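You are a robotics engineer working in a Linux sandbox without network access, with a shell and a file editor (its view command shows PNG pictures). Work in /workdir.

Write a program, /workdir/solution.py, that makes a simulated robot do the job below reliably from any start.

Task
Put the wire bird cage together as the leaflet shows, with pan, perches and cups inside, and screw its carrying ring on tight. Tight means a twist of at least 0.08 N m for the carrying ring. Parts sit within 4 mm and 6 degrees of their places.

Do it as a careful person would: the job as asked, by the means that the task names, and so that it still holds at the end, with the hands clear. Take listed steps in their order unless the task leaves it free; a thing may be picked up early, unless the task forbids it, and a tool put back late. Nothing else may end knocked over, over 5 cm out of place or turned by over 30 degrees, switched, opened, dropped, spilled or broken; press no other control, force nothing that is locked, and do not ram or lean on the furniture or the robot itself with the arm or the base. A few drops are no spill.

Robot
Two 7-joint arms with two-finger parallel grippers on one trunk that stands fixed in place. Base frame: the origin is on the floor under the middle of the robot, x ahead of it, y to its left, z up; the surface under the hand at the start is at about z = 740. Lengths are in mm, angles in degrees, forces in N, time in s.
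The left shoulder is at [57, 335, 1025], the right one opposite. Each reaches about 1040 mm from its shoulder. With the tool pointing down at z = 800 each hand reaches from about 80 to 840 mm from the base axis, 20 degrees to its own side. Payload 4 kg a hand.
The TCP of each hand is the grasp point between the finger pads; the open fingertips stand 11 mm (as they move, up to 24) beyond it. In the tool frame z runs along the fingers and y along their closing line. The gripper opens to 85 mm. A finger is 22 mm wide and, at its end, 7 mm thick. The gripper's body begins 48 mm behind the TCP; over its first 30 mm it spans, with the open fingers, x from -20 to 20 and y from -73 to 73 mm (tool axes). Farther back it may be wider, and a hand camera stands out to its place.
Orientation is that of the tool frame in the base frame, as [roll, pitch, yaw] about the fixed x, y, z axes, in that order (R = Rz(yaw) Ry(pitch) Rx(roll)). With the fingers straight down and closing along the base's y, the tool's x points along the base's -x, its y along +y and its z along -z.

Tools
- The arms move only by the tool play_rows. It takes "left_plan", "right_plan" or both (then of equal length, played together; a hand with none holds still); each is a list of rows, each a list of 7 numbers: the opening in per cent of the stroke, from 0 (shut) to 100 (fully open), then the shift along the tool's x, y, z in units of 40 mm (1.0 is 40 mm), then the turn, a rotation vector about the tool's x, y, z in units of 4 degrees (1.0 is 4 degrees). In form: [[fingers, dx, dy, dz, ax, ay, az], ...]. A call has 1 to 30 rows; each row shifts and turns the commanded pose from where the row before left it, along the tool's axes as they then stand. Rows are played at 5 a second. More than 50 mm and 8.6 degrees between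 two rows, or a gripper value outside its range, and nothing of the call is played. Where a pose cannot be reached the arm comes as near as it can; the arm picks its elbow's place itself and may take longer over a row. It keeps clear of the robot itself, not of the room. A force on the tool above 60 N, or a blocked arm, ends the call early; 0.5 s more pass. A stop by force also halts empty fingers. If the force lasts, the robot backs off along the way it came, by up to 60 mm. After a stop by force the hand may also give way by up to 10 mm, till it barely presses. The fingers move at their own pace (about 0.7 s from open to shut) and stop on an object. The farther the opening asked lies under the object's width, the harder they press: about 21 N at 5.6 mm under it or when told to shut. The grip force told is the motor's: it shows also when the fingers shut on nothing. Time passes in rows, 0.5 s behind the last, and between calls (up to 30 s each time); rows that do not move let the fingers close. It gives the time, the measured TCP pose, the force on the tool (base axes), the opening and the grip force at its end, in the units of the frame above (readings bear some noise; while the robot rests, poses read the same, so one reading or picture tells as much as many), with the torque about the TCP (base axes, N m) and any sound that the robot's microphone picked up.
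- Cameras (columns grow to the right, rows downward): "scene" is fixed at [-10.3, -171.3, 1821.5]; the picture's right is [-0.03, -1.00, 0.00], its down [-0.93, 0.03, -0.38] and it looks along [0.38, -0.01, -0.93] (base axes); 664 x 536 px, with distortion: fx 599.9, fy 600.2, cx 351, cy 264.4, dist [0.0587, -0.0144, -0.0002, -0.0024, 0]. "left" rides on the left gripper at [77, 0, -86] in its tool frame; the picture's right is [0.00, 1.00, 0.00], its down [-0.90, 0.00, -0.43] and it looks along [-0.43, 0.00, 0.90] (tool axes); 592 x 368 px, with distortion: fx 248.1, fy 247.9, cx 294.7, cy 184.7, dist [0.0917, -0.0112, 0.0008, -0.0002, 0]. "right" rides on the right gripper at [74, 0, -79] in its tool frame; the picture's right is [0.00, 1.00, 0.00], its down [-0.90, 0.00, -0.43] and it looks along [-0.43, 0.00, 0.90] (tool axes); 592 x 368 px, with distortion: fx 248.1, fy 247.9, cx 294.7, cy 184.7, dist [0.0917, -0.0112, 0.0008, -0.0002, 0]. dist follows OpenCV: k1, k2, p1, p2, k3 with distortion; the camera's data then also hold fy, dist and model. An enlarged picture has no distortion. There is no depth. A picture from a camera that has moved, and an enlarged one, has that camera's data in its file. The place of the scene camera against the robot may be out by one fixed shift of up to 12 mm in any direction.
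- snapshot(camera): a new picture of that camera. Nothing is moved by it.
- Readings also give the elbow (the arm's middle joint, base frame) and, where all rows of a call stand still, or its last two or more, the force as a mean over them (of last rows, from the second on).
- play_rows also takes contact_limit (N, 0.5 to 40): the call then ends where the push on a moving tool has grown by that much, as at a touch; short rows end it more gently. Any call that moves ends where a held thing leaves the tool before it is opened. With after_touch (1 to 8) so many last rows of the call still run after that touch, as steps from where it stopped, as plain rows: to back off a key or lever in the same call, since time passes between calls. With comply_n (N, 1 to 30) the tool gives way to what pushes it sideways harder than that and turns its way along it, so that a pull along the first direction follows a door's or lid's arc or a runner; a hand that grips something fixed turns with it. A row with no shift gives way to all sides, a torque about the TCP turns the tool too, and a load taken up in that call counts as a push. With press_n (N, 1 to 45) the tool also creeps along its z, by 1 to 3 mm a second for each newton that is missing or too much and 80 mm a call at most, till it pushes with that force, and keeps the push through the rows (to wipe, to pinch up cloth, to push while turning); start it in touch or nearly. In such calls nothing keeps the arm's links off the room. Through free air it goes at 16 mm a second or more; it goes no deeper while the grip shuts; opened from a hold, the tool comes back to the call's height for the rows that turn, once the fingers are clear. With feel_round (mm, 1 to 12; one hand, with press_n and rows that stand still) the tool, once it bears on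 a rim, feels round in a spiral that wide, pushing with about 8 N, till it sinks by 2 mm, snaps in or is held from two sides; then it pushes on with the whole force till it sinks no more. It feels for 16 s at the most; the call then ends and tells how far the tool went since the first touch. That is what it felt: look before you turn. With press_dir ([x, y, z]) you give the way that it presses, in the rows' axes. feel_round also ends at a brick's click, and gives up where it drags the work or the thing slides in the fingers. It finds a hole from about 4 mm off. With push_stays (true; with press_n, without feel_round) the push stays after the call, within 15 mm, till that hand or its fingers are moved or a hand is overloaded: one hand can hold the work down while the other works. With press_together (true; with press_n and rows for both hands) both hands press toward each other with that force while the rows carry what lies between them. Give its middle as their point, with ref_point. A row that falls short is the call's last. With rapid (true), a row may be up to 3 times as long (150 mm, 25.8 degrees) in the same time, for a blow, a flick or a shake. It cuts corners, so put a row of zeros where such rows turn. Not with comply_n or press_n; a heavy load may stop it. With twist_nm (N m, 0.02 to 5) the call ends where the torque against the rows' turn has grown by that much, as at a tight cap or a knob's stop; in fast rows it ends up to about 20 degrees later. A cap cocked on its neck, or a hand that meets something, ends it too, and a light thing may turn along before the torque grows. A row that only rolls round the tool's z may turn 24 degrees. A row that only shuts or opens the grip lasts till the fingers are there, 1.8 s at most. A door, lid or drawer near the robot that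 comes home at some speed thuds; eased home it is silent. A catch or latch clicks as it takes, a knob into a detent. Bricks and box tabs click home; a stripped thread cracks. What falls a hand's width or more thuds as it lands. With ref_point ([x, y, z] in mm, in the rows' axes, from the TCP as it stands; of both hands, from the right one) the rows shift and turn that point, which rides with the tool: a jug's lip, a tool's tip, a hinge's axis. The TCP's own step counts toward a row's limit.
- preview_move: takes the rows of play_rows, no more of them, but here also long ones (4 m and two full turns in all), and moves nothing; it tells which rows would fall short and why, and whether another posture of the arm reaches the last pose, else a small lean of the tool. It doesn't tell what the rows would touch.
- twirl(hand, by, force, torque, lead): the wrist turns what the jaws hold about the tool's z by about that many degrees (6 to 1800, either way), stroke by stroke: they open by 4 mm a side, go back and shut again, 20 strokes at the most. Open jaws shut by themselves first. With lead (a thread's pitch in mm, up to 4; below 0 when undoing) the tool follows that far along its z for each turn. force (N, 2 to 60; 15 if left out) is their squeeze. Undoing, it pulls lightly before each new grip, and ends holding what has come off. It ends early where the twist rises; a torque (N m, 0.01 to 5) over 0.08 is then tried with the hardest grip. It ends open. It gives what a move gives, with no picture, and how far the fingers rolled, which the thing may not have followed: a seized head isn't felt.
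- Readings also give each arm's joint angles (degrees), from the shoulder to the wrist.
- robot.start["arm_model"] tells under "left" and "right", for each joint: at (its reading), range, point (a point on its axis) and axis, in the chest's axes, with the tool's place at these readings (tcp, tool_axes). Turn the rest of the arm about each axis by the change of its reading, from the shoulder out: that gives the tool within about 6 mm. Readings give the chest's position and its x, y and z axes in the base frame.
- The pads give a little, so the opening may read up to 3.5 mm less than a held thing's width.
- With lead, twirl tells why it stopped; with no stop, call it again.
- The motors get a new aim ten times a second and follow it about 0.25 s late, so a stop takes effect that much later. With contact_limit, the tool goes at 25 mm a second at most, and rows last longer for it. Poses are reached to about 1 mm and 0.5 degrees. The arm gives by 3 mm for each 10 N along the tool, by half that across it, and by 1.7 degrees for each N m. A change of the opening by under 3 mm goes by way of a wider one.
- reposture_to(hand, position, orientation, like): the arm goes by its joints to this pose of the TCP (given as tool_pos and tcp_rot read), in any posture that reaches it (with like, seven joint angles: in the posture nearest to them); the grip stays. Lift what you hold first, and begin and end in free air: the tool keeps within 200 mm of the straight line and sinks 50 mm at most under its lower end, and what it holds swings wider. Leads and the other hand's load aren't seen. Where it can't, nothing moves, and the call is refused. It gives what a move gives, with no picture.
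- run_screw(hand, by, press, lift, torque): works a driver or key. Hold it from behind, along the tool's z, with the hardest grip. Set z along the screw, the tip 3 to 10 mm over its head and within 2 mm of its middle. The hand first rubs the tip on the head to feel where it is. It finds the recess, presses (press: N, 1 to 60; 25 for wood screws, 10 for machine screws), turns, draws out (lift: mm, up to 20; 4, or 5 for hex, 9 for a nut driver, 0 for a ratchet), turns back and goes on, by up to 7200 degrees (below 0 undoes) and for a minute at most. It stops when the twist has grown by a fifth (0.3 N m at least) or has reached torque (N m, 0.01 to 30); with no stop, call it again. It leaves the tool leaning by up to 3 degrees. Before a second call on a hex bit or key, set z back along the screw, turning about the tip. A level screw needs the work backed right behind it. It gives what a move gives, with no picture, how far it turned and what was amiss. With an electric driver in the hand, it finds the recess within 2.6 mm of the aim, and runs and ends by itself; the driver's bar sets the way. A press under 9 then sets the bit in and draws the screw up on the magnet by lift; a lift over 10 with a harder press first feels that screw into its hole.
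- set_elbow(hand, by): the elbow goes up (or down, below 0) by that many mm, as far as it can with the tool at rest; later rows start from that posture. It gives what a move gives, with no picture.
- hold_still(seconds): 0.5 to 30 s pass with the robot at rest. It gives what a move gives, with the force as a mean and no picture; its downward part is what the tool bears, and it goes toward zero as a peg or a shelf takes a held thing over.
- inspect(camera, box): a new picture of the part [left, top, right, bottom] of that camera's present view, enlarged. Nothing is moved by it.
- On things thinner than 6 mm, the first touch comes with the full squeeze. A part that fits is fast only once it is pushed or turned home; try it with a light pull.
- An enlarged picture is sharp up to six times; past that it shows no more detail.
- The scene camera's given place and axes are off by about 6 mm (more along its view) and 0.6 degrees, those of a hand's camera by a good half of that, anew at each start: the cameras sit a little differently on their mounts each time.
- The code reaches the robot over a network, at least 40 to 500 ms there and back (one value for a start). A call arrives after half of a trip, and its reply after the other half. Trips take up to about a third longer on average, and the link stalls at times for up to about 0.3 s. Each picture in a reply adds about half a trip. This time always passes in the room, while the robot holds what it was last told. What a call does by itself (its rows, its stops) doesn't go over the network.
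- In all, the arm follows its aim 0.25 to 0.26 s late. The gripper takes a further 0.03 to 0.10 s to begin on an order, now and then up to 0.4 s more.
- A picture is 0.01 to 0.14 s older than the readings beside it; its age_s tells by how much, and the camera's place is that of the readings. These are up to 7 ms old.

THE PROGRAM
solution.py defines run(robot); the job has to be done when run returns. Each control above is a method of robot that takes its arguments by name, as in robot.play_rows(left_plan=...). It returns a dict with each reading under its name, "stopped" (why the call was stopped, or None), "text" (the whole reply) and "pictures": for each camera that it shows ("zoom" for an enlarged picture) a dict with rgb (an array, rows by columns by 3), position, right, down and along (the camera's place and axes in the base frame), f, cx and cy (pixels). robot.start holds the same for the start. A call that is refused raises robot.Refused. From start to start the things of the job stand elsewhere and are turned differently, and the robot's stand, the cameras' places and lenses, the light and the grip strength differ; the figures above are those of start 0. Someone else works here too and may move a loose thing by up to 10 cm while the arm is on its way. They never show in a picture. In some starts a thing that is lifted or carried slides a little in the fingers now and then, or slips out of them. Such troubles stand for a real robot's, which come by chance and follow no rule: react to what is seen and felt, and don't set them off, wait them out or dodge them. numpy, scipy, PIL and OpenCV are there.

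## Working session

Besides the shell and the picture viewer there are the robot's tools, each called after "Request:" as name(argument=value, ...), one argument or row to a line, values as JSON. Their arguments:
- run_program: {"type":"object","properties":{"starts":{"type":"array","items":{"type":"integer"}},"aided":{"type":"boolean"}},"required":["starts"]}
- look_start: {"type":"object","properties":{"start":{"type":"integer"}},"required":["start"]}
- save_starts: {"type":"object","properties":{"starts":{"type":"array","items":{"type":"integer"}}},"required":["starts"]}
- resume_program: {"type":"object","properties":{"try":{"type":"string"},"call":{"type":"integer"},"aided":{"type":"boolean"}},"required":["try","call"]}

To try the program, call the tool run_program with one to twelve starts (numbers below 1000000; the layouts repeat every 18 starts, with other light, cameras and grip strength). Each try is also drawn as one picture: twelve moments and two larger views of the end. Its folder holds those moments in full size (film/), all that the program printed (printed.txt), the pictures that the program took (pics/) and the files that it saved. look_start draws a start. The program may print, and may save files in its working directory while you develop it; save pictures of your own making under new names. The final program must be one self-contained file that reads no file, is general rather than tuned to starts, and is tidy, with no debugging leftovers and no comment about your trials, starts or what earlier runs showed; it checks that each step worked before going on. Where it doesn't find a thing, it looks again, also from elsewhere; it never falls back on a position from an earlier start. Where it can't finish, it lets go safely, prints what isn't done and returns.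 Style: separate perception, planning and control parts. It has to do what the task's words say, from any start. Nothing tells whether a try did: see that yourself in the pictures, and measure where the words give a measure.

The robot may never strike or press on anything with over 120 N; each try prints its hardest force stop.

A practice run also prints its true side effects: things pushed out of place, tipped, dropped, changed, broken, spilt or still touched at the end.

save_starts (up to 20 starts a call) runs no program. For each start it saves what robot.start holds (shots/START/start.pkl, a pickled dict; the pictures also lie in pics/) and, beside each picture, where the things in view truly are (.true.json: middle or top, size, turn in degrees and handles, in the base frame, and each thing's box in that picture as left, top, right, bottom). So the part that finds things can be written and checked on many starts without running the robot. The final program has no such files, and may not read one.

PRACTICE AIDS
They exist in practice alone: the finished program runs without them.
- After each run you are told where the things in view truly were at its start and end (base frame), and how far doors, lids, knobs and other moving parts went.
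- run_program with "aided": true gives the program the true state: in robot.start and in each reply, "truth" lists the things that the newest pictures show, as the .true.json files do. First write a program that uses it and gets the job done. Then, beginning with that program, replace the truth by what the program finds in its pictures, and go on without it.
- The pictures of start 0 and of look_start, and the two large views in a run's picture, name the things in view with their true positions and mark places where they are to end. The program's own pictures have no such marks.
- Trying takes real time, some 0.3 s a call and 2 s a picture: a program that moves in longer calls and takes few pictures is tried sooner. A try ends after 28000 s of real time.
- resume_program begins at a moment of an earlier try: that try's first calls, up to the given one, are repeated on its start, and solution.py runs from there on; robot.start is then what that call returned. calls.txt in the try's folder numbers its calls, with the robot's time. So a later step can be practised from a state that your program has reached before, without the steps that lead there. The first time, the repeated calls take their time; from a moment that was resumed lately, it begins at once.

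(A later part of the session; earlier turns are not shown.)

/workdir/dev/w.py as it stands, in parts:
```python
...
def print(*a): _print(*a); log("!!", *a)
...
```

```bash
cd /workdir; cat src/g_cell.py; grep -n "fit .*LONG_WALL\|^>>\|^!!" runs/037_start154/log.txt | cut -c1-200 | sed -n 1,110p
```

```text
# ----------------------------------------------------------------------------
# Control: both arms among the things on the table
# ----------------------------------------------------------------------------

KIT = [("leaflet", LEAFLET), ("base", BASE), ("rack", RACK), ("door wall", DOOR_WALL), ("ringed wall", RINGED_WALL),
       *[("long wall", LONG_WALL)] * 2, *[("perch", PERCH)] * 2, ("roof", ROOF), ("pan", PAN), *[("cup", CUP)] * 2,
       ("carrying ring", RING)]
SURE_FIT, GOOD_FIT, FAIR_FIT = 0.8, 0.6, 0.5     # the least of them will do where there is little leeway


class Cell:
    """The arms and what is known of the things around them."""

    def __init__(self, robot):
        self.arms = left, right = Arm(robot, "left"), Arm(robot, "right")
        left.other, right.other = right, left
        self.table = 740.0
        self.things = [Thing(name, shape) for name, shape in KIT]
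        self.base, self.rack = self.one(BASE), self.one(RACK)

    def all(self, *shapes):
        return [thing for thing in self.things if thing.shape in shapes]

    def one(self, shape):
        return self.all(shape)[0]

    def obstacles(self, but=None):
        return [(thing.pose, thing.shape) for thing in self.things if thing is not but and thing.pose is not None]

    def set_base(self, pose):
        self.base.pose = pose
        for thing in self.things:
            if thing.seat is not None:
                thing.pose = pose @ thing.seat

    def mover(self, arm, more=(), but=None, opening=None):
        return Mover(arm.reach, arm.skin(opening), self.obstacles(but) + list(more), self.table)

    def attempt(self, arm, goals, opening=None):
        """Takes a hand to the first of the goals to which there is a free way. Returns whether there was one."""
        mover = self.mover(arm, arm.other.obstacles(), opening=opening)
        for goal in (goal for goal in goals if arm.room_from_other(goal, opening) > 5):
            for turns in mover.turns(arm.pose, goal, arm.elbow - arm.reach.shoulder, arm.joints[6]):
                legs = mover.way(arm.pose, goal, turns)
                if legs is not None and arm.can_follow(arm.path(legs)):
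                    arm.follow(arm.path(legs), opening)
                    return True
        return False

    def travel(self, arm, *goals, opening=None):
        """Takes a hand to one of the goals. Where need be, the other hand makes room or the arm is unwound first."""
        idle = [] if arm.other.load else [arm.other]
        if idle and arm.room_from_other(goals[0], opening) < MARGIN:
            self.park(idle.pop())
        if arm.wound and not arm.load:
            self.park(arm)
        hindrances = [*idle, arm]
        while not self.attempt(arm, goals, opening):
            if not hindrances:
                raise NoWay(f"there is no free way for the {arm.side} hand")
            self.park(hindrances.pop(0))

    def park(self, arm):
        """Moves a hand up and out to its own side, and leaves its arm in the plain posture."""
        side, height = np.sign(arm.reach.shoulder[1]), self.table + 400
        spots = [level(ahead, side * out, height, 180) @ DOWN for ahead, out in ((480, 500), (420, 600), (520, 400))]
        parked = max(apart(arm.pose, spots[0])) < 10 or self.attempt(arm, spots)
        raised = parked or self.attempt(arm, [shift(z=max(height - 50 - arm.pose[2, 3], 0)) @ arm.pose])
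        if not raised and arm.pose[2, 3] < height - 110:
            raise NoWay(f"the {arm.side} hand cannot make room")
        if arm.wound or not parked:
            arm.unwind(spots[0])

    def back_off(self, arm):
        """Lifts a hand straight out of whatever it is in or near."""
        mover = self.mover(arm, () if arm.load else arm.other.obstacles(), arm.load)
        least = LIFT if arm.pose[2, 3] < self.table + 200 else 0
        heights = [height for height in range(least, 200, 20) if arm.reach.excess(shift(z=height) @ arm.pose).max() < 1]
        height = max(heights, key=lambda height: min(mover.room(shift(z=height) @ arm.pose), MARGIN), default=least)
        if height:
            arm.aim = arm.pose
            arm.slide(Z * height)

    def face(self, arm, target, distances, elevations, liking=lambda outward: 0, other_at=(), spots=()):
        """Takes a hand to where its camera sees `target` and the `spots`.

        `liking` prices the direction from the target to the camera; `other_at` are poses that the other hand has to stay free to take.
        """
        options = []
        for distance, elevation, bearing in itertools.product(distances, elevations, range(0, 360, 12)):
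            pose = gaze(arm.mount, target, bearing, elevation, distance)
            cost = (arm.reach.effort(pose) + liking(-(pose @ arm.mount)[:3, 2])
                    + 0.0005 * apart(arm.pose, pose)[0] + 0.003 * abs(arm.reach.roll(pose) - arm.joints[6])
                    + 0.02 * abs(elevation - elevations[0]) + 0.003 * abs(distance - distances[0]))
            if np.isfinite(cost):
                options.append((cost, pose))
        mover = self.mover(arm, [solid for pose in other_at for solid in arm.other.obstacles(pose)], opening=FULL_GAP)
        screens, points = arm.other.obstacles()[:3] if other_at else [], np.array([target, *spots])

        def serves(pose):
            eye = (pose @ arm.mount)[:3, 3]
            hidden = (shape.hides(carry(inverse(at), points), carry(inverse(at), eye)).any() for at, shape in screens)
            return mover.room(pose) > 35 and not any(hidden)

        poses = []
        for _, pose in sorted(options, key=lambda option: option[0]):
            if len(poses) < 5 and all(np.linalg.norm((pose - other)[:3, 3]) > 100 for other in poses) and serves(pose):
                poses.append(pose)
        if not poses:
            raise NoWay(f"the {arm.side} hand has no place to look from")
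        self.travel(arm, *poses, opening=FULL_GAP)

    def refine(self, arm, thing):
        """Takes a close look at a thing, which the other hand may be holding, and corrects its pose."""
        view = arm.look(carry(thing.pose, thing.shape.corners), 14)
        if thing is arm.other.load:
            stance = inverse(arm.other.held) @ thing.pose
            self.find_load(arm.other, [view], leeway((3, 3, 3, 2, 2, 2)))
            thing.pose = arm.other.held @ stance
            return
        play, others = roughly(thing.shape, thing.pose), self.obstacles(thing)
        fit = count_bars([view], thing.shape, locate([view], thing.shape, thing.pose, play, others), play, others)
        if fit.quality < GOOD_FIT:
            raise Lost(thing)
        thing.pose = fit.pose

    def sees_base(self, views, more=()):
        """Corrects the base's pose if the views show it near where it was. Returns whether they do."""
        for spread, enough in (((1.5, 1, 0.2, 0.6), FAIR_FIT), ((5, 1.5, 0.3, 2.5), GOOD_FIT)):
            fit = locate(views, BASE, self.base.pose, resting(self.base.pose, *spread),
                         [*self.obstacles(self.base), *more])
            if fit.quality >= enough:
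                self.set_base(fit.pose)
                return True
        return False

    def find_base(self, views, more=()):
        if not self.sees_base(views, more):
            raise Lost(self.base)

    def find_load(self, arm, views, play):
        """Corrects how a part lies in the hand from views that show it. It may have slid between the pads."""
        shape, others = arm.load.shape, self.obstacles(arm.load)
        fit = locate(views, shape, arm.held, play, others)
        if fit.quality < SURE_FIT:
            points = sum(map(len, fit.traces))
            grips = (shift(z=15 + out) @ turn(Y, angle) @ shift(z=-15) @ arm.grip for out in (0, 6) for angle in (0, -12, 12))
            slid = max((locate(views, shape, arm.pose @ grip, leeway((3, 0.7, 3, 1, 5, 1), inverse(grip)), others)
                        for grip in grips), key=lambda other: other.merit(0.9 * points))
            fit = slid if slid.merit(0.9 * points) > fit.quality + 0.08 else fit
        fit = count_bars(views, shape, fit, play, others)
        if fit.quality < GOOD_FIT:
            raise Trouble(f"the {arm.load.name} in the {arm.side} hand cannot be made out")
        arm.grip = inverse(arm.pose) @ fit.pose


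# ----------------------------------------------------------------------------
# Control: looking for things
# ----------------------------------------------------------------------------

TABLE_AREA, BACKGROUND = ((200, -800), (850, 500)), ((620, -500), (1000, 400))
STATIONS = [("left", 420, 280, 0), ("left", 570, 240, 33), ("right", 420, -140, 0), ("right", 550, -140, 33),
            ("right", 550, -560, 33), ("right", 420, -560, 0)]


class Scout:
    """Finds things with the cameras on the hands."""

    def __init__(self, cell):
        self.cell, self.surveyed = cell, False

    def heights(self):
        """Things rest on the table, on a board or on the base."""
        return self.cell.table - 3, self.cell.table + FLOOR_Z

    def known(self, thing):
        """What else is in the pictures; the cage's parts go with the base."""
        return [(other.pose, other.shape) for other in self.cell.things if other is not thing and other.pose is not None
                and not (thing is self.cell.base and other.seat is not None)]

    def sweep(self):
        """Views of the whole table from above."""
        views = []
        for side, ahead, across, pitch in STATIONS:
            arm = next(arm for arm in self.cell.arms if arm.side == side)
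            if arm.load is None:
                station = shift(ahead, across, self.cell.table + 350) @ turn(Y, -pitch) @ turn(Z, 180) @ DOWN
                self.cell.travel(arm, station, opening=FULL_GAP)
                views.append(arm.look())
        return views

    def study(self, groups, distance, facing=None):
        """For each group of points, close views from two sides, both askew to the direction `facing` if it is given."""
        middle, views = np.vstack(groups).mean(0), [[] for _ in groups]
        arms = sorted((arm for arm in self.cell.arms if arm.load is None),
                      key=lambda arm: np.linalg.norm(middle - arm.reach.shoulder))

        def liking(outward):
            askew = 0 if facing is None else (abs(wrapped(heading(outward) - facing, 180)) / 40 - 1) ** 2
            return askew + sum(max(32 - angle_between(outward, view.eye - middle), 0) / 8 for view in views[0])

        for arm in np.repeat(arms, 2):
            if len(views[0]) < 2:
                with contextlib.suppress(NoWay):
                    self.cell.face(arm, middle, (distance, distance + 60, distance + 140), (58, 50, 66), liking)
                    for seen, points in zip(views, groups):
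                        seen.append(arm.look(points, 25))
        if not views[0]:
            raise NoWay("no hand has a place to look from")
        return views

    def accept(self, thing, fit):
        if fit.quality >= GOOD_FIT:
            thing.pose = fit.pose
            if thing is self.cell.base:
                turned = thing.last is not None and fit.pose[:3, 0] @ thing.last[:3, 0] < 0
                self.cell.set_base(fit.pose @ turn(Z, 180 * turned))
        return thing.pose is not None

    def examine(self, thing, guess):
        """Looks closely whether a thing is near a guess."""
        shape, known = thing.shape, self.known(thing)
        facing = heading(guess[:3, 1]) if shape.fittings and lean(guess) < 45 else None
        views = self.study([carry(guess, shape.corners)], 240 + shape.radius, facing)[0]
        middle = carry(guess, shape.middle)[:2]
        guesses = spot(views, shape, (middle - 25, middle + 25), self.heights(), known, 4)
        return self.accept(thing, recognise(views, shape, [guess, *guesses], known))

    def search(self, thing, views, area, tries):
        """Examines the likeliest places in the views, one after the other."""
        ruled_out = []
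        for _ in range(tries):
            guess = spot(views, thing.shape, area, self.heights(), self.known(thing) + ruled_out)[0]
            if self.examine(thing, guess):
                return True
            ruled_out.append((guess, thing.shape))
        return False

    def find(self, thing):
        """Looks for a thing where it last was, then round about and then all over the table."""
        for arm in self.cell.arms:
            if arm.load:
                self.cell.park(arm)
        if thing.last is not None:
            middle = np.array([*carry(thing.last, thing.shape.middle)[:2], self.cell.table])
            around = middle + 170 * np.array([X, Y, -X, -Y])
            views = self.study([around], 400)[0]
            fit = recognise(views, thing.shape, [thing.last], self.known(thing))
            if fit.quality >= GOOD_FIT and self.examine(thing, fit.pose):
                return
            if self.search(thing, views, (around.min(0)[:2], around.max(0)[:2]), 2):
                return
        if not self.search(thing, self.sweep(), TABLE_AREA, 4):
            raise Trouble(f"the {thing.name} cannot be found")

    def take_stock(self):
        """Looks which of the walls and perches are in their places in the rack."""
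        cell = self.cell
        parts = cell.all(DOOR_WALL, RINGED_WALL, LONG_WALL, PERCH)
        for part, place in zip(parts, RACK_PLACES):
            part.pose = cell.rack.pose @ place
        groups = [carry(part.pose, part.shape.corners) for part in parts]
        for part, views in zip(parts, self.study(groups, 400, heading(cell.rack.pose[:3, 1]))):
            part.leave()
            self.accept(part, recognise(views, part.shape, [part.last], self.known(part)))

    def survey(self):
        """Finds the things on the table, the large ones first. What is missed here is looked for when it is needed."""
        cell, views = self.cell, self.sweep()
        for thing in cell.things:
            thing.pose = None
        for thing in cell.all(LEAFLET, BASE, RACK, ROOF, PAN):
            known, area = self.known(thing), BACKGROUND if thing.shape is LEAFLET else TABLE_AREA
            guess = spot(views, thing.shape, area, self.heights(), known)[0]
            fit = recognise(views, thing.shape, [guess], known)
            if thing.shape is LEAFLET:
                thing.pose = guess
            elif not self.accept(thing, fit) and not self.search(thing, views, area, 2):
                self.find(thing)
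            if thing is cell.base:
                cell.table = thing.pose[2, 3]
            if thing is cell.rack:
                self.take_stock()
        for thing in cell.things:
            if thing.pose is None and thing.shape is not PERCH:
                self.search(thing, views, TABLE_AREA, 3)
            thing.first = thing.pose
        self.surveyed = True
1:>> calibrate cpu 1
5:>> calibrate cpu 1
9:>> survey cpu 1
31:>> take_stock cpu 18
54:  fit 11 LONG_WALL q=0.75 n=1200 [483.   180.78 751.21] yaw -86.00 lean 4.48 moved [ 0.04 -0.78  0.02  0.07  0.15 -0.08] ['v010_c25l', 'v016_c33l']
57:  fit 14 LONG_WALL q=0.72 n=1200 [547.01 181.64 754.75] yaw -85.93 lean 6.91 moved [ 3.76 -7.18  2.49 -2.36 -0.12 -0.04] ['v011_c26l', 'v017_c34l']
58:  fit 15 LONG_WALL q=0.72 n=1200 [546.1  194.17 754.92] yaw -85.90 lean 6.93 moved [ 0.76 -0.05  0.22 -0.02 -0.09  0.03] ['v011_c26l', 'v017_c34l']
59:  fit 16 LONG_WALL q=0.71 n=1200 [548.12 166.26 754.91] yaw -85.90 lean 6.92 moved [ 2.1   0.    0.1   0.   -0.23  0.01] ['v011_c26l', 'v017_c34l']
60:  fit 17 LONG_WALL q=0.69 n=1200 [545.49 202.51 754.86] yaw -85.93 lean 6.93 moved [ 5.71 -0.07  0.19 -0.03  0.23  0.03] ['v011_c26l', 'v017_c34l']
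61:  fit 18 LONG_WALL q=0.69 n=1200 [549.01 153.89 754.86] yaw -85.93 lean 6.91 moved [ 1.17  0.03  0.    0.01 -0.14 -0.01] ['v011_c26l', 'v017_c34l']
68:>> search cup    cpu 39
69:>> examine cup  cpu 43
81:>> search cup    cpu 46
82:>> examine cup  cpu 49
94:>> search carrying ring    cpu 52
95:>> examine carrying ring  cpu 56
121:>> choose  cpu 60
123:>> pick cpu 60
132:>> set_in cpu 60
155:>> lower cpu 66
174:>> check cpu 67
180:>> choose  cpu 67
182:>> pick cpu 67
186:  fit 51 LONG_WALL q=0.84 n=582 [483.57 181.14 751.25] yaw -85.93 lean 4.41 moved [-0.32  0.58  0.08  0.07 -0.09  0.06] ['v035_c94l']
187:  fit 52 LONG_WALL q=0.82 n=512 [482.62 194.29 751.18] yaw -85.91 lean 4.41 moved [ 0.13 -0.   -0.06  0.   -0.09  0.01] ['v035_c94l']
188:  fit 53 LONG_WALL q=0.78 n=600 [484.54 167.7  751.24] yaw -85.91 lean 4.40 moved [ 0.15  0.02 -0.02  0.01 -0.09  0.02] ['v035_c94l']
189:  fit 54 LONG_WALL q=0.81 n=451 [481.69 207.59 751.17] yaw -85.91 lean 4.39 moved [ 0.12  0.01 -0.05  0.02 -0.08  0.01] ['v035_c94l']
190:  fit 55 LONG_WALL q=0.74 n=600 [485.5  154.45 751.23] yaw -85.92 lean 4.38 moved [ 0.12  0.04 -0.04  0.03 -0.07  0.01] ['v035_c94l']
195:>> set_in cpu 69
203:  fit 56 LONG_WALL q=0.84 n=600 [ 314.87 -184.46  920.25] yaw -78.61 lean 0.36 moved [1.3  0.88 0.64 0.06 0.04 0.14] ['v036_c105r']
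212:  fit 58 LONG_WALL q=0.98 n=1690 [ 314.88 -185.89  903.62] yaw -78.59 lean 0.60 moved [-0.26  0.06 -1.03 -0.47  0.11  0.02] ['v037_c107r', 'v038_c108r', 'v039_c111r', 'v040_c112r']
216:>> lower cpu 74
225:>> check cpu 74
228:  fit 61 LONG_WALL q=0.85 n=600 [ 313.99 -186.34  756.3 ] yaw -78.55 lean 0.08 moved [-0.26  0.2   1.05 -0.06  0.13  0.07] ['v041_c122r']
231:>> choose  cpu 75
233:>> pick cpu 75
237:  fit 62 LONG_WALL q=0.81 n=574 [553.47 186.12 751.53] yaw 94.11 lean 4.20 moved [ 4.03 -7.09 -2.37 -2.72  0.    0.05] ['v042_c125l']
242:>> set_in cpu 75
248:  fit 63 LONG_WALL q=0.93 n=600 [ 450.88 -157.29  918.07] yaw 101.76 lean 0.25 moved [ 0.61 -0.78 -0.98  0.06 -0.44  0.28] ['v043_c134r']
257:  fit 65 LONG_WALL q=0.99 n=1668 [ 449.46 -159.85  903.93] yaw 100.81 lean 0.23 moved [-1.59  1.44 -0.53  0.3   0.14 -0.44] ['v044_c136r', 'v045_c137r', 'v046_c140r', 'v047_c141r']
260:>> lower cpu 80
269:>> check cpu 80
272:  fit 68 LONG_WALL q=0.82 n=600 [ 451.79 -158.44  756.2 ] yaw 101.24 lean 0.20 moved [-0.42 -0.27  1.01  0.16 -0.16 -0.15] ['v048_c150r']
275:>> choose  cpu 81
277:>> pick cpu 81
287:>> set_in cpu 82
305:>> lower cpu 87
314:>> check cpu 87
320:>> choose  cpu 88
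322:>> pick cpu 88
333:>> set_in cpu 89
351:>> lower cpu 94
360:>> check cpu 94
366:>> choose  cpu 95
368:>> pick cpu 96
380:>> set_in cpu 97
388:>> lower cpu 98
395:>> check cpu 98
402:>> choose  cpu 99
404:>> pick cpu 99
414:>> set_in cpu 100
424:>> lower cpu 101
431:>> check cpu 101
450:!! Setback: the perch does not sit in its place.
451:>> recover cpu 103
452:>> find perch cpu 103
460:>> search perch    cpu 104
461:>> examine perch  cpu 107
473:>> choose  cpu 110
474:!! Setback: the perch lies where no hand can take it to its place.
475:>> recover cpu 110
477:>> find perch cpu 110
485:>> examine perch  cpu 111
497:>> choose  cpu 114
498:!! Setback: the perch lies where no hand can take it to its place.
499:>> recover cpu 114
501:>> find perch cpu 114
509:>> examine perch  cpu 115
521:>> choose  cpu 118
522:!! Setback: the perch lies where no hand can take it to its place.
523:>> recover cpu 118
525:>> find perch cpu 119
533:>> examine perch  cpu 119
545:>> search perch    cpu 122
546:>> examine perch  cpu 124
558:>> examine perch  cpu 129
572:>> choose  cpu 131
573:!! Setback: the perch lies where no hand can take it to its place.
574:>> recover cpu 132
576:>> find perch cpu 132
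584:>> examine perch  cpu 133
596:>> search perch    cpu 135
597:>> examine perch  cpu 138
609:>> examine perch  cpu 143
639:>> search perch    cpu 146
640:>> examine perch  cpu 159
652:>> examine perch  cpu 175
664:>> examine perch  cpu 189
676:>> examine perch  cpu 203
688:>> choose  cpu 206
690:>> pick cpu 206
695:!! Setback: the perch is not where it was.
696:>> recover cpu 207
699:>> find perch cpu 207
707:>> search perch    cpu 208
708:>> examine perch  cpu 211
720:>> examine perch  cpu 216
732:>> choose  cpu 219
733:!! Setback: the perch lies where no hand can take it to its place.
734:>> recover cpu 220
```

```bash
cd /workdir; cat src/i_job.py
```

```text
# ----------------------------------------------------------------------------
# Control: taking parts and setting them into the cage
# ----------------------------------------------------------------------------

TIGHT = 0.2                             # N m, well over the twist that is asked for
RING_WEIGHT, ROOF_WEIGHT = 0.45, 1.3    # N


class Handler:
    """Carries out one plan. `origin` is a pose at which the part can be put down again."""

    def __init__(self, cell, plan):
        self.cell, self.plan, self.origin, self.setbacks = cell, plan, plan.part.pose @ plan.stance, 0
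        self.arm, self.part, self.recipe = plan.arm, plan.part, plan.recipe

    def pick(self):
        """Takes the part from where it rests, or from the other hand."""
        cell, arm, part, grip = self.cell, self.arm, self.part, self.plan.grip
        part.pose, arm.clear_opening = part.pose @ self.plan.stance, grip.opening
        cell.travel(arm, standoff(arm, grip, part.pose @ grip.pose), opening=grip.opening)
        cell.refine(arm, part)
        goal = part.pose @ grip.pose
        arm.aim = arm.pose
        arm.play(stride(arm.pose, goal @ shift(z=-POISE), step=25), grip.opening, comply_n=STIFF)
        arm.nudge(goal @ shift(z=-POISE), [(0, 0, 15)], min(1.5, (grip.opening - grip.width) / 6))
        if arm.feel(goal[:3, 3] - arm.pose[:3, 3], 4) and apart(arm.pose, goal)[0] > 6:
            raise Lost(part, "cannot be got at")
        if carry(goal, [0, 0, fingertip(grip.width)])[2] < lowest(part.shape, part.pose) + 3 and lean(part.pose) > 45:
            arm.press(2.5, [arm.aim] * 5)
        arm.grasp(part, grip.width)

    def lift(self):
        self.cell.back_off(self.arm)

    def look_at_load(self):
        """Corrects how the part lies in the hand, unless it is a wall that the hand's camera sees edge-on."""
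        arm, shape = self.arm, self.part.shape
        if not shape.fittings or abs((inverse(arm.grip) @ arm.mount)[1, 3]) > 30:
            view = arm.look(carry(arm.held, shape.corners), 15)
            with contextlib.suppress(Trouble):
                self.cell.find_load(arm, [view], leeway((1.5, 0.7, 1.5, 1, 2, 1), inverse(arm.grip)))

    def offer(self):
        """Holds the part out for the other hand."""
        self.cell.travel(self.arm, self.plan.stage @ inverse(self.arm.grip))
        self.look_at_load()
        self.part.pose = self.arm.held

    def let_go(self):
        arm = self.arm
        arm.release(self.plan.grip.opening)
        arm.slide(-STANDOFF * arm.pose[:3, 2])

    def put_down(self, pose):
        """Lowers the part till it stands at about that pose, and lets go."""
        arm = self.arm
        self.cell.travel(arm, shift(z=45) @ pose @ inverse(arm.grip))
        self.look_at_load()
        arm.nudge(shift(z=36) @ pose @ inverse(arm.grip), carry(arm.grip, self.recipe.spots), 1)
        if not arm.feel(-Z * 48, 2.5):
            raise Trouble(f"the {self.part.name} finds nothing to stand on")
        if self.part.shape.fittings and arm.held[2, 3] > pose[2, 3] + 15:
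            arm.press(4, [arm.aim] * 3, feel_round=4)
        arm.press(2.5, [arm.aim] * 4)
        self.part.pose = shift(z=pose[2, 3] - arm.held[2, 3]) @ arm.held
        self.let_go()

    def seat_pose(self):
        return self.cell.base.pose @ self.plan.seat

    def height(self):
        """Of the held part over its seat."""
        return self.arm.held[2, 3] - self.seat_pose()[2, 3]

    def astray(self):
        """Whether a spot of the held part lies well beside its place."""
        offsets = carry(self.arm.held, self.recipe.spots) - carry(self.seat_pose(), self.recipe.spots)
        return np.linalg.norm(offsets[:, :2], axis=1).max() > 3.5

    def line_up(self, height, tolerance):
        if self.awkward():
            raise Trouble(f"the {self.part.name} has slid in the fingers")
        goal = shift(z=height) @ self.seat_pose() @ inverse(self.arm.grip)
        self.arm.nudge(goal, carry(self.arm.grip, self.recipe.spots), tolerance)

    def post_watcher(self, unlike=None):
        """Brings the other hand to where it sees the part enter, if it can from well beside the direction `unlike`."""
        arm, place = self.arm, self.seat_pose()
        facing, entry = heading(place[:3, 0]), place @ shift(z=self.recipe.entry + 5)

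        def liking(outward):
            sameness = 0 if unlike is None else max(32 - angle_between(outward, unlike), 0) / 5
            return (abs(wrapped(heading(outward) - facing, 180)) / 45 - 1.2) ** 2 + sameness

        elevations = (22, 28, 35) if self.part.shape in (ROOF, RING) else (35, 42, 28, 20)
        self.cell.face(arm.other, entry[:3, 3], (350, 320, 390, 430), elevations, liking,
                       [arm.pose, place @ inverse(arm.grip)], carry(entry, self.recipe.spots))

    def measure(self):
        """Looks how the held part and the base lie."""
        cell, arm, shape = self.cell, self.arm, self.part.shape
        part_points, base_points = carry(arm.held, shape.corners), carry(cell.base.pose, BASE.corners)
        if self.recipe.watched:
            part_view = base_view = arm.other.look(np.vstack([part_points, base_points]))
        else:
            part_view, base_view = arm.look(part_points), arm.look(base_points)
        cell.find_load(arm, [part_view], leeway(self.recipe.slack, inverse(arm.grip)))
        cell.find_base([base_view], [(arm.held, shape)])

    def close_views(self):
        """The other hand's views of the part's spots over their places, from two sides if it gets there."""
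        arm, watcher = self.arm, self.arm.other
        entry = self.seat_pose() @ shift(z=self.recipe.entry)

        def look():
            return [watcher.look([carry(arm.held, spot), carry(entry, spot)], 25) for spot in self.recipe.spots]

        views = look()
        with contextlib.suppress(NoWay):
            self.post_watcher(unlike=-(watcher.pose @ watcher.mount)[:3, 2])
            views += look()
        return views

    def triangulate(self):
        """Measures the part against the base from close by."""
        cell, arm, views = self.cell, self.arm, self.close_views()
        cell.find_load(arm, views, leeway((2, 2, 2, 0.6, 0.6, 0.6)))
        cell.find_base(views, [(arm.held, self.part.shape)])

    def awkward(self):
        """Whether the part has slid so far in the fingers that the hand cannot take it to its seat."""
        cell, arm = self.cell, self.arm
        if self.plan.seat is None or cell.base.pose is None or apart(inverse(arm.grip), self.plan.grip.pose)[1] < 5:
            return False
        hand = Mover(arm.reach, hand_shape(round(arm.gap)).skin, cell.obstacles(), cell.table)
        poses = [shift(z=height) @ self.seat_pose() @ inverse(arm.grip) for height in (0, 30, 60)]
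        return any(hand.room(pose) < 0 or np.isinf(arm.reach.strain(pose)) for pose in poses)

    def lower(self):
        """Takes the lined-up part down to its seat. Returns whether it got there."""
        arm, entry, slides = self.arm, self.recipe.entry, self.part.shape.fittings is not None
        touched = arm.feel(-Z * (self.height() - (entry - 12 if slides else 1)), 3)
        if touched and self.recipe.watched and self.height() > entry - 4:
            say("felt at", to_twist(inverse(self.seat_pose()) @ arm.held))
            arm.press(4, [arm.aim] * 3, feel_round=2)
            self.measure()
        if slides:
            if self.height() > entry - 5 or self.astray():
                return False
            arm.slide(-Z * (self.height() - 22))
            arm.feel(-Z * (self.height() - 2), 6)
        arm.press(4, [arm.aim] * 6)
        if 2.5 <= self.height() < 15 or self.astray():
            self.measure()
        say("landed", to_twist(inverse(self.seat_pose()) @ arm.held), arm.force)
        return self.height() < 2.5 and not self.astray()

    def centre(self):
        """Shifts the pan, which nothing guides, to the middle of the floor on which it has landed."""
        cell, arm = self.cell, self.arm
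        for _ in range(2):
            view = arm.other.look(np.vstack([carry(arm.held, PAN.corners), carry(cell.base.pose, BASE.corners)]))
            cell.find_base([view], [(arm.held, PAN)])
            seat = self.seat_pose()
            fit = locate([view], PAN, seat, resting(seat, 3, 0.5, 0.3, 1.5), cell.obstacles())
            offset = (seat - fit.pose)[:3, 3] * (1, 1, 0)
            say("centre", round(fit.quality, 2), offset)
            if fit.quality < SURE_FIT or np.linalg.norm(offset) < 1.4:
                break
            goal = shift(*(offset + 3 * Z)) @ arm.pose
            arm.slide(3 * Z)
            arm.nudge(goal, [(0, 0, 0)], 0.5)
            arm.press(4, [arm.aim] * 6)

    def set_in(self):
        cell, arm, recipe, part = self.cell, self.arm, self.recipe, self.part
        clear = hover(recipe, self.plan.seat)
        ready = recipe.entry + 7 if recipe.watched else clear - 12
        for attempt in range(3):
            if attempt == 0 or recipe.peek:
                cell.travel(arm, shift(z=clear) @ self.seat_pose() @ inverse(arm.grip) @ shift(-recipe.peek))
            if attempt == 0 and recipe.watched:
                self.post_watcher()
            self.measure()
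            if recipe.watched:
                if self.height() > clear - 20:
                    self.line_up(clear - 15, 1.2 if part.shape is PAN else 2)
                if part.shape is PAN:
                    arm.feel(Z * (ready - self.height()), 3)
                self.triangulate()
            self.line_up(ready, recipe.play)
            if self.lower():
                break
            say("stuck", to_twist(inverse(self.seat_pose()) @ arm.held))
            arm.slide(Z * (ready - self.height()))
        else:
            raise Trouble(f"the {part.name} does not go in")
        if part.shape is PAN:
            self.centre()
        part.seat, part.pose = self.plan.seat, self.seat_pose()
        arm.slide(1.5 * Z)
        arm.release(self.plan.grip.width + recipe.release)
        arm.slide(Z * max(cell.base.pose[2, 3] + POST_TOP + (60 if recipe.watched else 100) - arm.pose[2, 3], 45))


class RingHandler(Handler):
    """Screws the carrying ring onto the roof's stud. Once it has caught the thread, lifting it would lift the roof."""

    def on_stud(self):
        offset = (inverse(self.cell.one(ROOF).pose @ shift(z=HUB_TOP)) @ self.arm.held)[:3, 3]
        return np.hypot(*offset[:2]) < 6 and abs(offset[2]) < self.recipe.entry + 5

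    def lift(self):
        if not self.on_stud():
            super().lift()

    def find_roof(self, views):
        """Corrects the cage's pose from views of its roof."""
        roof = self.cell.one(ROOF)
        fit = locate(views, ROOF, roof.pose, resting(roof.pose, 2, 2, 0.2, 0.5), [(self.arm.held, RING)])
        if fit.quality < FAIR_FIT:
            raise Lost(self.cell.base)
        self.cell.set_base(fit.pose @ inverse(roof.seat))

    def over_stud(self):
        """Lines the ring up over the stud, turned so that the wrist has a half turn in hand."""
        cell, arm = self.cell, self.arm
        self.plan.seat = min(self.recipe.places[0], key=lambda seat: max(
            abs(arm.reach.roll(cell.base.pose @ seat @ turn(Z, -angle) @ inverse(arm.grip))) for angle in (0, 90, 180)))
        cell.travel(arm, shift(z=28) @ self.seat_pose() @ inverse(arm.grip))
        self.post_watcher()
        cell.find_base([arm.other.look(carry(cell.base.pose, BASE.corners))])
        views = self.close_views()
        cell.find_load(arm, views, leeway(self.recipe.slack, inverse(arm.grip)))
        self.find_roof(views)
        cell.park(arm.other)
        self.line_up(15, self.recipe.play)

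    def start_thread(self):
        """Sets the ring on the stud and gives it a first half turn. If it has not sunk, it is tried with a light pull."""
        arm, sunk = self.arm, self.recipe.entry - 1.3
        arm.feel(-Z * 14, 3)
        arm.press(5, [arm.aim] * 4)
        say("on stud", to_twist(inverse(self.seat_pose()) @ arm.held))
        if self.height() > sunk:
            arm.press(4, [arm.aim] * 3, feel_round=2)
        self.half_turn()
        if self.height() > sunk:
            arm.nudge(shift(z=4) @ arm.pose, [(0, 0, 0)], 2)
            if arm.weigh() < RING_WEIGHT + ROOF_WEIGHT / 2:
                raise Trouble("the carrying ring does not catch the thread")
            arm.feel(-Z * 8, 3)
        self.grip_anew(arm.held[:2, 3])

    def turned(self, angles):
        """Tool poses that turn the ring inward by these angles."""
        return [self.arm.aim @ self.arm.grip @ turn(Z, -angle) @ inverse(self.arm.grip) for angle in angles]

    def half_turn(self):
        """Turns the ring on by half a turn, or till it is tight. Returns whether it is."""
        arm, begun = self.arm, heading(self.arm.held[:3, 0])
        for _ in range(12):
            left = 180 - (begun - heading(arm.held[:3, 0]) + 20) % 360 + 20
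            if arm.moment[2] >= TIGHT or (left < 8 and arm.moment[2] < TIGHT / 2):
                break
            if arm.moment[2] >= TIGHT / 2 or arm.press(5, self.turned(np.arange(left, 0, -8)[::-1]), twist_nm=0.15):
                arm.press(5, self.turned((1, 2, 2, 2)))
        say("stroke", round(self.height(), 2), arm.force, arm.moment, arm.gap)
        return arm.moment[2] >= TIGHT

    def grip_anew(self, axis):
        """Lets go of the ring, rolls the wrist back by half a turn and takes the ring again from straight above."""
        arm, ring, grip = self.arm, self.part, self.plan.grip
        ring.pose = level(*axis, arm.held[2, 3], heading(arm.held[:3, 0]) + 180)
        arm.release(50)
        arm.play(self.turned(np.linspace(0, -180, 24)[1:]))
        arm.nudge(ring.pose @ grip.pose, [(0, 0, 15)], 1)
        arm.grasp(ring, grip.width)

    def tighten(self):
        axis, start = self.arm.held[:2, 3], self.height()
        for strokes in range(24):
            if self.half_turn() and self.height() < self.recipe.entry / 2:
                return
            if strokes > 5 and start - self.height() < 1:
                break
            self.grip_anew(axis)
        raise Trouble("the carrying ring does not run home")

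    def set_in(self):
        arm, ring = self.arm, self.part
        if not self.on_stud():
            self.over_stud()
            self.start_thread()
        try:
            self.tighten()
        finally:
            if arm.load:
                ring.pose = arm.held
                arm.release(40)
        ring.seat = inverse(self.cell.base.pose) @ ring.pose
        arm.slide(Z * 70)


class BaseHandler(Handler):
    """Drags the base over the table instead of lifting it."""

    def lift(self):
        try:
            self.arm.slide((self.plan.stage - self.arm.held)[:3, 3])
        finally:
            self.part.pose = self.arm.held
            self.let_go()
        raise Lost(self.part, "had to be drawn back within reach")


def handler_for(cell, plan):
    return {RING: RingHandler, BASE: BaseHandler}.get(plan.part.shape, Handler)(cell, plan)


# ----------------------------------------------------------------------------
# The job
# ----------------------------------------------------------------------------

MOST_SETBACKS = 9


class Job:
    """Goes through the leaflet's steps, checks each part and starts over with it after a setback."""

    def __init__(self, robot):
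        self.cell = Cell(robot)
        self.scout, self.planner, self.handler = Scout(self.cell), Planner(self.cell), None

    def take(self, tasks):
        for _, part in tasks:
            if part.pose is None:
                self.scout.find(part)
        self.handler = handler_for(self.cell, self.planner.haul() or self.planner.choose(tasks))
        self.handler.pick()
        self.handler.lift()

    def hand_over(self):
        giver = self.handler
        giver.offer()
        plan = self.planner.takeover(giver.recipe, giver.part, giver.part.pose, giver.arm, giver.arm.pose)
        if not np.isfinite(plan.cost):
            raise NoWay(f"the other hand cannot take the {plan.part.name}")
        taker = handler_for(self.cell, plan)
        taker.pick()
        self.handler, taker.origin = taker, self.planner.refuge(plan.part, plan.arm)
        giver.let_go()

    def deliver(self):
        handler, plan = self.handler, self.handler.plan
        if plan.seat is not None:
            handler.set_in()
        elif plan.grip.aloft:
            self.hand_over()
        else:
            handler.put_down(plan.stage)

    def check(self):
        """Makes sure that the part which was just let go sits in its place."""
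        cell, handler, part = self.cell, self.handler, self.handler.part
        arm = handler.arm.other if handler.recipe.watched else handler.arm
        corners = carry(part.pose, part.shape.corners)

        # Nothing but its weight holds the pan, so it has to be measured; the others are either in or out.
        spread, aside, enough = ((4, 0.5, 0.3, 2), 2.6, 0.75) if part.shape is PAN else ((1.5, 2, 1, 1), 3.8, FAIR_FIT)

        def sits(views):
            fit = locate(views, part.shape, part.pose, resting(part.pose, *spread), cell.obstacles(part))
            offset = fit.pose[:3, 3] - part.pose[:3, 3]
            say("check", part.name, round(fit.quality, 2), to_twist(inverse(part.pose) @ fit.pose))
            return (fit.quality >= enough and np.hypot(*offset[:2]) < aside and abs(offset[2]) < 5
                    and apart(fit.pose, part.pose)[1] < 5)

        views = [] if handler.recipe.watched else [arm.look(corners)]
        if part.shape is not RING:
            views.append(arm.look(np.vstack([corners, carry(cell.base.pose, BASE.corners)])))
        if not ((part.shape is RING or cell.sees_base(views[-1:])) and sits(views)):
            close, wide = self.scout.study([corners, carry(cell.base.pose, BASE.corners)], 350)
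            cell.find_base(wide)
            if not sits(close):
                part.seat = None
                raise Lost(part, "does not sit in its place")
        self.handler = None

    def recover(self):
        """Gets the hands clear. A part that keeps giving trouble is put down, to be taken in another way."""
        cell, handler = self.cell, self.handler
        for arm in sorted(cell.arms, key=lambda arm: arm.load is not None):
            if arm.load is None and arm.gap < arm.clear_opening - 2:
                arm.fingers(arm.clear_opening)
            cell.back_off(arm)
        if handler and handler.arm.load:
            handler.setbacks += 1
            if handler.setbacks > 2:
                self.planner.shun(handler.plan, 1.5)
            if handler.setbacks > 2 or handler.awkward():
                handler.put_down(handler.origin)

    def advance(self, tasks):
        if self.cell.base.pose is None:
            self.scout.find(self.cell.base)
        elif self.handler and self.handler.arm.load:
            self.deliver()
        elif self.handler and self.handler.part.seat is not None:
            self.check()
        else:
            self.handler = None
            self.take(tasks)

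    def persist(self, action, finished):
        """Repeats an action till its aim is reached, recovering from what goes wrong."""
        setbacks, troubled = 0, False
        while not finished():
            try:
                if troubled:
                    troubled = False
                    self.recover()
                action()
            except Trouble as trouble:
                print(f"Setback: {trouble}.")
                setbacks, troubled = setbacks + 1, True
                if setbacks > MOST_SETBACKS:
                    raise
                if self.handler and not self.handler.arm.load:
                    self.planner.shun(self.handler.plan, 0.4 if isinstance(trouble, Lost) else 1.5)

    def step(self, *recipes):
        def tasks():
            return [(recipe, part) for recipe in recipes for part in self.cell.all(recipe.shape) if part.seat is None]
        self.persist(lambda: self.advance(tasks()), lambda: not tasks() and self.handler is None)

    def assemble(self):
        cell = self.cell
        for arm in cell.arms:
            arm.calibrate()
        self.persist(self.scout.survey, lambda: self.scout.surveyed)
        self.step(pan_recipe())
        self.step(wall_recipe(LONG_WALL, (0, 2)))
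        self.step(*map(wall_recipe, (DOOR_WALL, RINGED_WALL), self.planner.ends()))
        self.step(perch_recipe())
        self.step(cup_recipe(cell.one(RINGED_WALL).seat))
        self.step(roof_recipe())
        self.step(ring_recipe())

    def stand_down(self):
        """Puts down what is still held and takes the hands away."""
        for arm in self.cell.arms:
            if arm.load:
                with contextlib.suppress(Trouble):
                    self.cell.back_off(arm)
                    self.handler.put_down(self.handler.origin)
            with contextlib.suppress(Trouble):
                self.cell.back_off(arm)
                self.cell.park(arm)


def run(robot):
    job = Job(robot)
    try:
        job.assemble()
    except Trouble as trouble:
        left = [thing.name for thing in job.cell.things if thing.seat is None and thing.shape not in (BASE, RACK, LEAFLET)]
        print(f"Giving up because {trouble}. Not fitted: {', '.join(left) or 'nothing, but the last check is open'}.")
    job.stand_down()
```

```bash
cd /workdir; ls runs/037_start154/fits | head -30; cat dev/lib.py; grep -n "WALL" src/b_shapes.py
```

```text
000.pkl
000_PADS.jpg
001.pkl
001_PADS.jpg
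002.pkl
002_LEAFLET.jpg
003.pkl
003_BASE.jpg
004.pkl
004_RACK.jpg
005.pkl
005_DOOR_WALL.jpg
006.pkl
006_?.jpg
007.pkl
007_?.jpg
008.pkl
008_RINGED_WALL.jpg
009.pkl
009_?.jpg
010.pkl
010_?.jpg
011.pkl
011_LONG_WALL.jpg
012.pkl
012_?.jpg
013.pkl
013_?.jpg
014.pkl
014_LONG_WALL.jpg
import sys,pickle,glob,time,os,json
for f in sorted(glob.glob('/workdir/src/[a-z]_*.py')): exec(compile(open(f).read(),f,'exec'))
exec(open('/workdir/dev/draw.py').read())
def sheet(ims,cols=3,out='a',scale=1):
    H=max(i.shape[0] for i in ims);W=max(i.shape[1] for i in ims)
    ims=[cv2.copyMakeBorder(i,0,H-i.shape[0],0,W-i.shape[1],0) for i in ims]
    while len(ims)%cols: ims.append(np.zeros_like(ims[0]))
    im=np.vstack([np.hstack(ims[i:i+cols]) for i in range(0,len(ims),cols)])
    if scale!=1: im=cv2.resize(im,None,fx=scale,fy=scale,interpolation=cv2.INTER_AREA)
    cv2.imwrite(f'/workdir/view/{out}.png',im)
NOM=frame(Rotation.from_rotvec([-19.98,-20.0,88.37],degrees=True).as_matrix(),[76.8,0,-86.1])
def oldv(run,pats,cam,mount=NOM):
    out=[]
    for p in pats:
        for f in sorted(glob.glob(f'/workdir/runs/{run}/{p}*.pkl')):
            d=pickle.load(open(f,'rb')); p_,R=d['tool'][cam]; T=frame(R,p_)
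            v=View(d,T@mount,[(T,hand_shape(85))]); v.name=os.path.basename(f)[:-4]; v.tool=T; out.append(v)
    return out
def load_view(run,name):
    d=pickle.load(open(glob.glob(f'/workdir/runs/{run}*/views/{name}.pkl')[0],'rb'))
    v=View(dict(rgb=cv2.imdecode(d['png'],1),f=d['f'],cx=d['cx'],cy=d['cy']),d['pose'],[(p,hand_shape({41:85,0:2}.get(g,g) if run.startswith('015') else g)) for p,g in d['hands']]); v.name=name; v.tool=d['tool']; return v
def load_fit(run,n):
    d=pickle.load(open(glob.glob(f'/workdir/runs/{run}*/fits/{n:03d}.pkl')[0],'rb'))
    d['views']=[load_view(run,v) for v in d['views']]; d['name']=d['shape']; d['shape']=globals()[d['shape']]
    d['others']=[(p,globals()[k]) for p,k in d['others'] if k in globals()]; return d
def fk_points(start,side,J):
    m=start['arm_model'][side]; T=frame(np.array(start['chest axes']).T,start['chest position']); pts=[]
    for a,j,p,ax in zip(m['at'],J,m['point'],m['axis']):
        pts.append(carry(T,p)); T=T@shift(*p)@turn(unit(ax),j-a)@shift(*-np.array(p))
    return pts+[carry(T,m['tcp'])]
122:WALL_AT = (100.0, 70.0)
125:WALL_HEIGHT, WIRE, BAR, BAR_PITCH = 140.0, 1.5, 0.8, 13.32
147:        corners = (section + WALL_AT) * sides
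150:        *pieces, post = (box((block[:2] + WALL_AT[0]) * sides[0], (block[2:] + WALL_AT[1]) * sides[1],
159:    end, top, bars = half_width - WIRE, WALL_HEIGHT - WIRE, int(half_width / 14)
164:    return Shape(lines + fittings, bulk=[centred(half_width, WIRE, (0, WALL_HEIGHT)), (extra.low, extra.high)],
254:LONG_WALL = wall_shape(95.85, hook_wires())
255:RINGED_WALL = wall_shape(65.85, holder_wires())
256:DOOR_WALL = wall_shape(65.85, door_wires())
```

```bash
cd /workdir; R=runs/037_start154/fits; python3 dev/mont.py view/a.png 2 0.75 0 $R/014_LONG_WALL.jpg $R/019_\?.jpg $R/020_\?.jpg $R/062_LONG_WALL.jpg; python3 -c "
import cv2;print(cv2.imread('/workdir/view/a.png').shape)"; sed -n 115,175p src/b_shapes.py; sed -n 245,297p src/b_shapes.py
```

```text
(560, 1776, 3)
    (x0, y0, _), (x1, y1, z) = of_box
    return loop([(x0, y0, z), (x1, y0, z), (x1, y1, z), (x0, y1, z)], wire)


# The base's frame: origin under its middle, x along its length.
FLOOR_Z = 14.0
POST_TOP, POST_WIDTH = 156.0, 15.8
WALL_AT = (100.0, 70.0)

# A wall's frame: origin in the middle of its lower edge, x along it, y toward the inside of the cage.
WALL_HEIGHT, WIRE, BAR, BAR_PITCH = 140.0, 1.5, 0.8, 13.32
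HOOK_X, HOOK_Y, PERCH_Z = 40.0, 7.8, 91.0
HOLDER_X, HOLDER_Y, HOLDER_Z = 30.0, 22.7, 100.0

CUP_RADIUS, CUP_STEP, CUP_HEIGHT = 18.5, 16.0, 32.0
NUT_RADIUS, NUT_HEIGHT, LOOP_Z = 12.0, 12.0, 31.0
HUB_RADIUS, HUB_TOP, STUD_TOP = 12.5, 76.0, 85.0
PAN_HALF, PAN_HEIGHT = (90.3, 60.2), 18.0
BOARD_TOP = 9.0


def base_shape():
    """The plate with four posts; each post has a slot toward either neighbour."""
    plate = centred(117.1, 87.1, (0, FLOOR_Z - 0.9))
    lines, boxes, bulk = lid(plate), [plate], [plate]
    inner, bottom, slot, outer = -POST_WIDTH / 2, -3.45, 2.12, POST_WIDTH / 2
    section = np.array([(outer, outer), (inner, outer), (inner, slot), (bottom, slot), (bottom, -slot),
                        (inner, -slot), (inner, inner), (-slot, inner), (-slot, bottom), (slot, bottom),
                        (slot, inner), (outer, inner)])
    blocks = np.array([(bottom, outer, bottom, outer), (inner, bottom, slot, outer), (slot, outer, inner, bottom),
                       (inner, -slot, inner, -slot), (inner, outer, inner, outer)])
    for sides in itertools.product((-1, 1), repeat=2):
        corners = (section + WALL_AT) * sides
        lines += loop([(x, y, POST_TOP) for x, y in corners])
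        lines += [(x, y, FLOOR_Z + 20, x, y, POST_TOP - 2, 0) for x, y in corners[[0, 1, 2, 5, 6, 7, 10, 11]]]
        *pieces, post = (box((block[:2] + WALL_AT[0]) * sides[0], (block[2:] + WALL_AT[1]) * sides[1],
                             (FLOOR_Z, POST_TOP)) for block in blocks)
        boxes += pieces
        bulk.append(post)
    return Shape(lines, boxes, bulk=bulk)


def wall_shape(half_width, fittings):
    """A wire frame with upright bars, two rails and the wires of its fittings."""
    end, top, bars = half_width - WIRE, WALL_HEIGHT - WIRE, int(half_width / 14)
    lines = loop([(-end, 0, WIRE), (end, 0, WIRE), (end, 0, top), (-end, 0, top)], WIRE)
    lines += [(x, 0, 4, x, 0, top - 3, BAR) for x in BAR_PITCH * np.arange(-bars, bars + 1)]
    lines += [(3 - end, 0, z, end - 3, 0, z, 1.05) for z in (30, 100)]
    extra = Shape(fittings)
    return Shape(lines + fittings, bulk=[centred(half_width, WIRE, (0, WALL_HEIGHT)), (extra.low, extra.high)],
                 fittings=extra)


def hook_wires():
    bend = [(-9.5, 0, 11), *arc(6.8, 180, 360, 6, turn(X, 90)), (9.5, 0, 11)]
    return [line for x in (-HOOK_X, HOOK_X) for line in chain(list(carry(shift(x, HOOK_Y, PERCH_Z + 1), bend)), 1.0)]


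def holder_wires():
    return [line for x in (-HOLDER_X, HOLDER_X) for line in circle(17, shift(x, HOLDER_Y, HOLDER_Z), 1.0)]

    strokes = [[(-half, 191), (-half, 0), (half, 0), (half, 191)], [(-half, 101), (half, 101)],
               [(-half, 191), (half, 191)], [(0, 0), (0, 191)], *([(x, 101), (x, 191)] for x in (-99.5, 99.5))]
    lines = [line for stroke in strokes for line in chain(list(carry(sheet, [(x, y, 0) for x, y in stroke])))]
    steps = carry(sheet, np.outer(np.linspace(0, 295, 7), Y))
    return Shape(lines, bulk=[box((-half, half), (y, 96), (0, z)) for y, z in zip(steps[:, 1], steps[1:, 2])])


BASE, ROOF, PAN, CUP = base_shape(), roof_shape(), pan_shape(), cup_shape()
RING, PERCH, RACK, LEAFLET = ring_shape(), perch_shape(), rack_shape(), leaflet_shape()
LONG_WALL = wall_shape(95.85, hook_wires())
RINGED_WALL = wall_shape(65.85, holder_wires())
DOOR_WALL = wall_shape(65.85, door_wires())

FULL_GAP = 85.0


def fingertip(gap):
    """How far the fingertips stand beyond the TCP at an opening."""
    return np.sqrt(57.5 ** 2 - (gap / 2 - 5.7) ** 2) - 33.1


def pads_shape():
    """The edges of the open finger pads that the hand's own camera sees, in the tool frame."""
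    tip, root, lines = 8.7, -28.7, []
    for side in (-1, 1):
        face, seam, back = side * 42.55, side * 44.03, side * 49.07
        lines += [(8, face, tip, -8, face, tip, 0), (-10.92, face, tip - 3, -10.92, face, root + 4, 0)]
        lines += [(10.92, y, tip - 5, 10.92, y, root + 2, 0) for y in (seam, back)]
        lines += [(10.92, seam, z, 10.92, back, z, 0) for z in (tip - 3.43, root)]
    return Shape(lines)


PADS = pads_shape()


@lru_cache(maxsize=None)
def hand_shape(gap):
    """The gripper, its camera and the wrist, in the tool frame."""
    half, tip = gap / 2, fingertip(gap)
    solids = [centred(40, 44, (-135, -80)), box((-58, -30), (-16, 16), (-135, -74)), centred(48, 48, (-355, -125))]
    knuckle, crank = np.array([half + 32, tip - 48]), np.array([max(half + 32, 65), -61 - 0.28 * gap])
    links = np.linspace(knuckle, crank, 4)
    for side in (-1, 1):
        solids += [box((-11, 11), (side * half, side * (half + 7)), (tip - 40, tip)),
                   box((-7, 7), (side * (half + 7), side * (half + 13)), (tip - 42, tip - 9)),
                   box((-19, 19), (side * half, side * (half + 18)), (tip - 58, tip - 40)),
                   box((-19, 19), (side * max(half - 22, 0), side * (half + 18)), (-98, tip - 56))]
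        solids += [box((-11, 11), (side * half, side * out), (-98, front + 2))
                   for out, front in zip(links[1:, 0], links[:-1, 1])]
    camera = [box((60, 102), (-15, 15), (-112, -72)), box((30, 92), (-47, 47), (-175, -108))]
    return Shape(boxes=solids, bulk=solids + camera)
```

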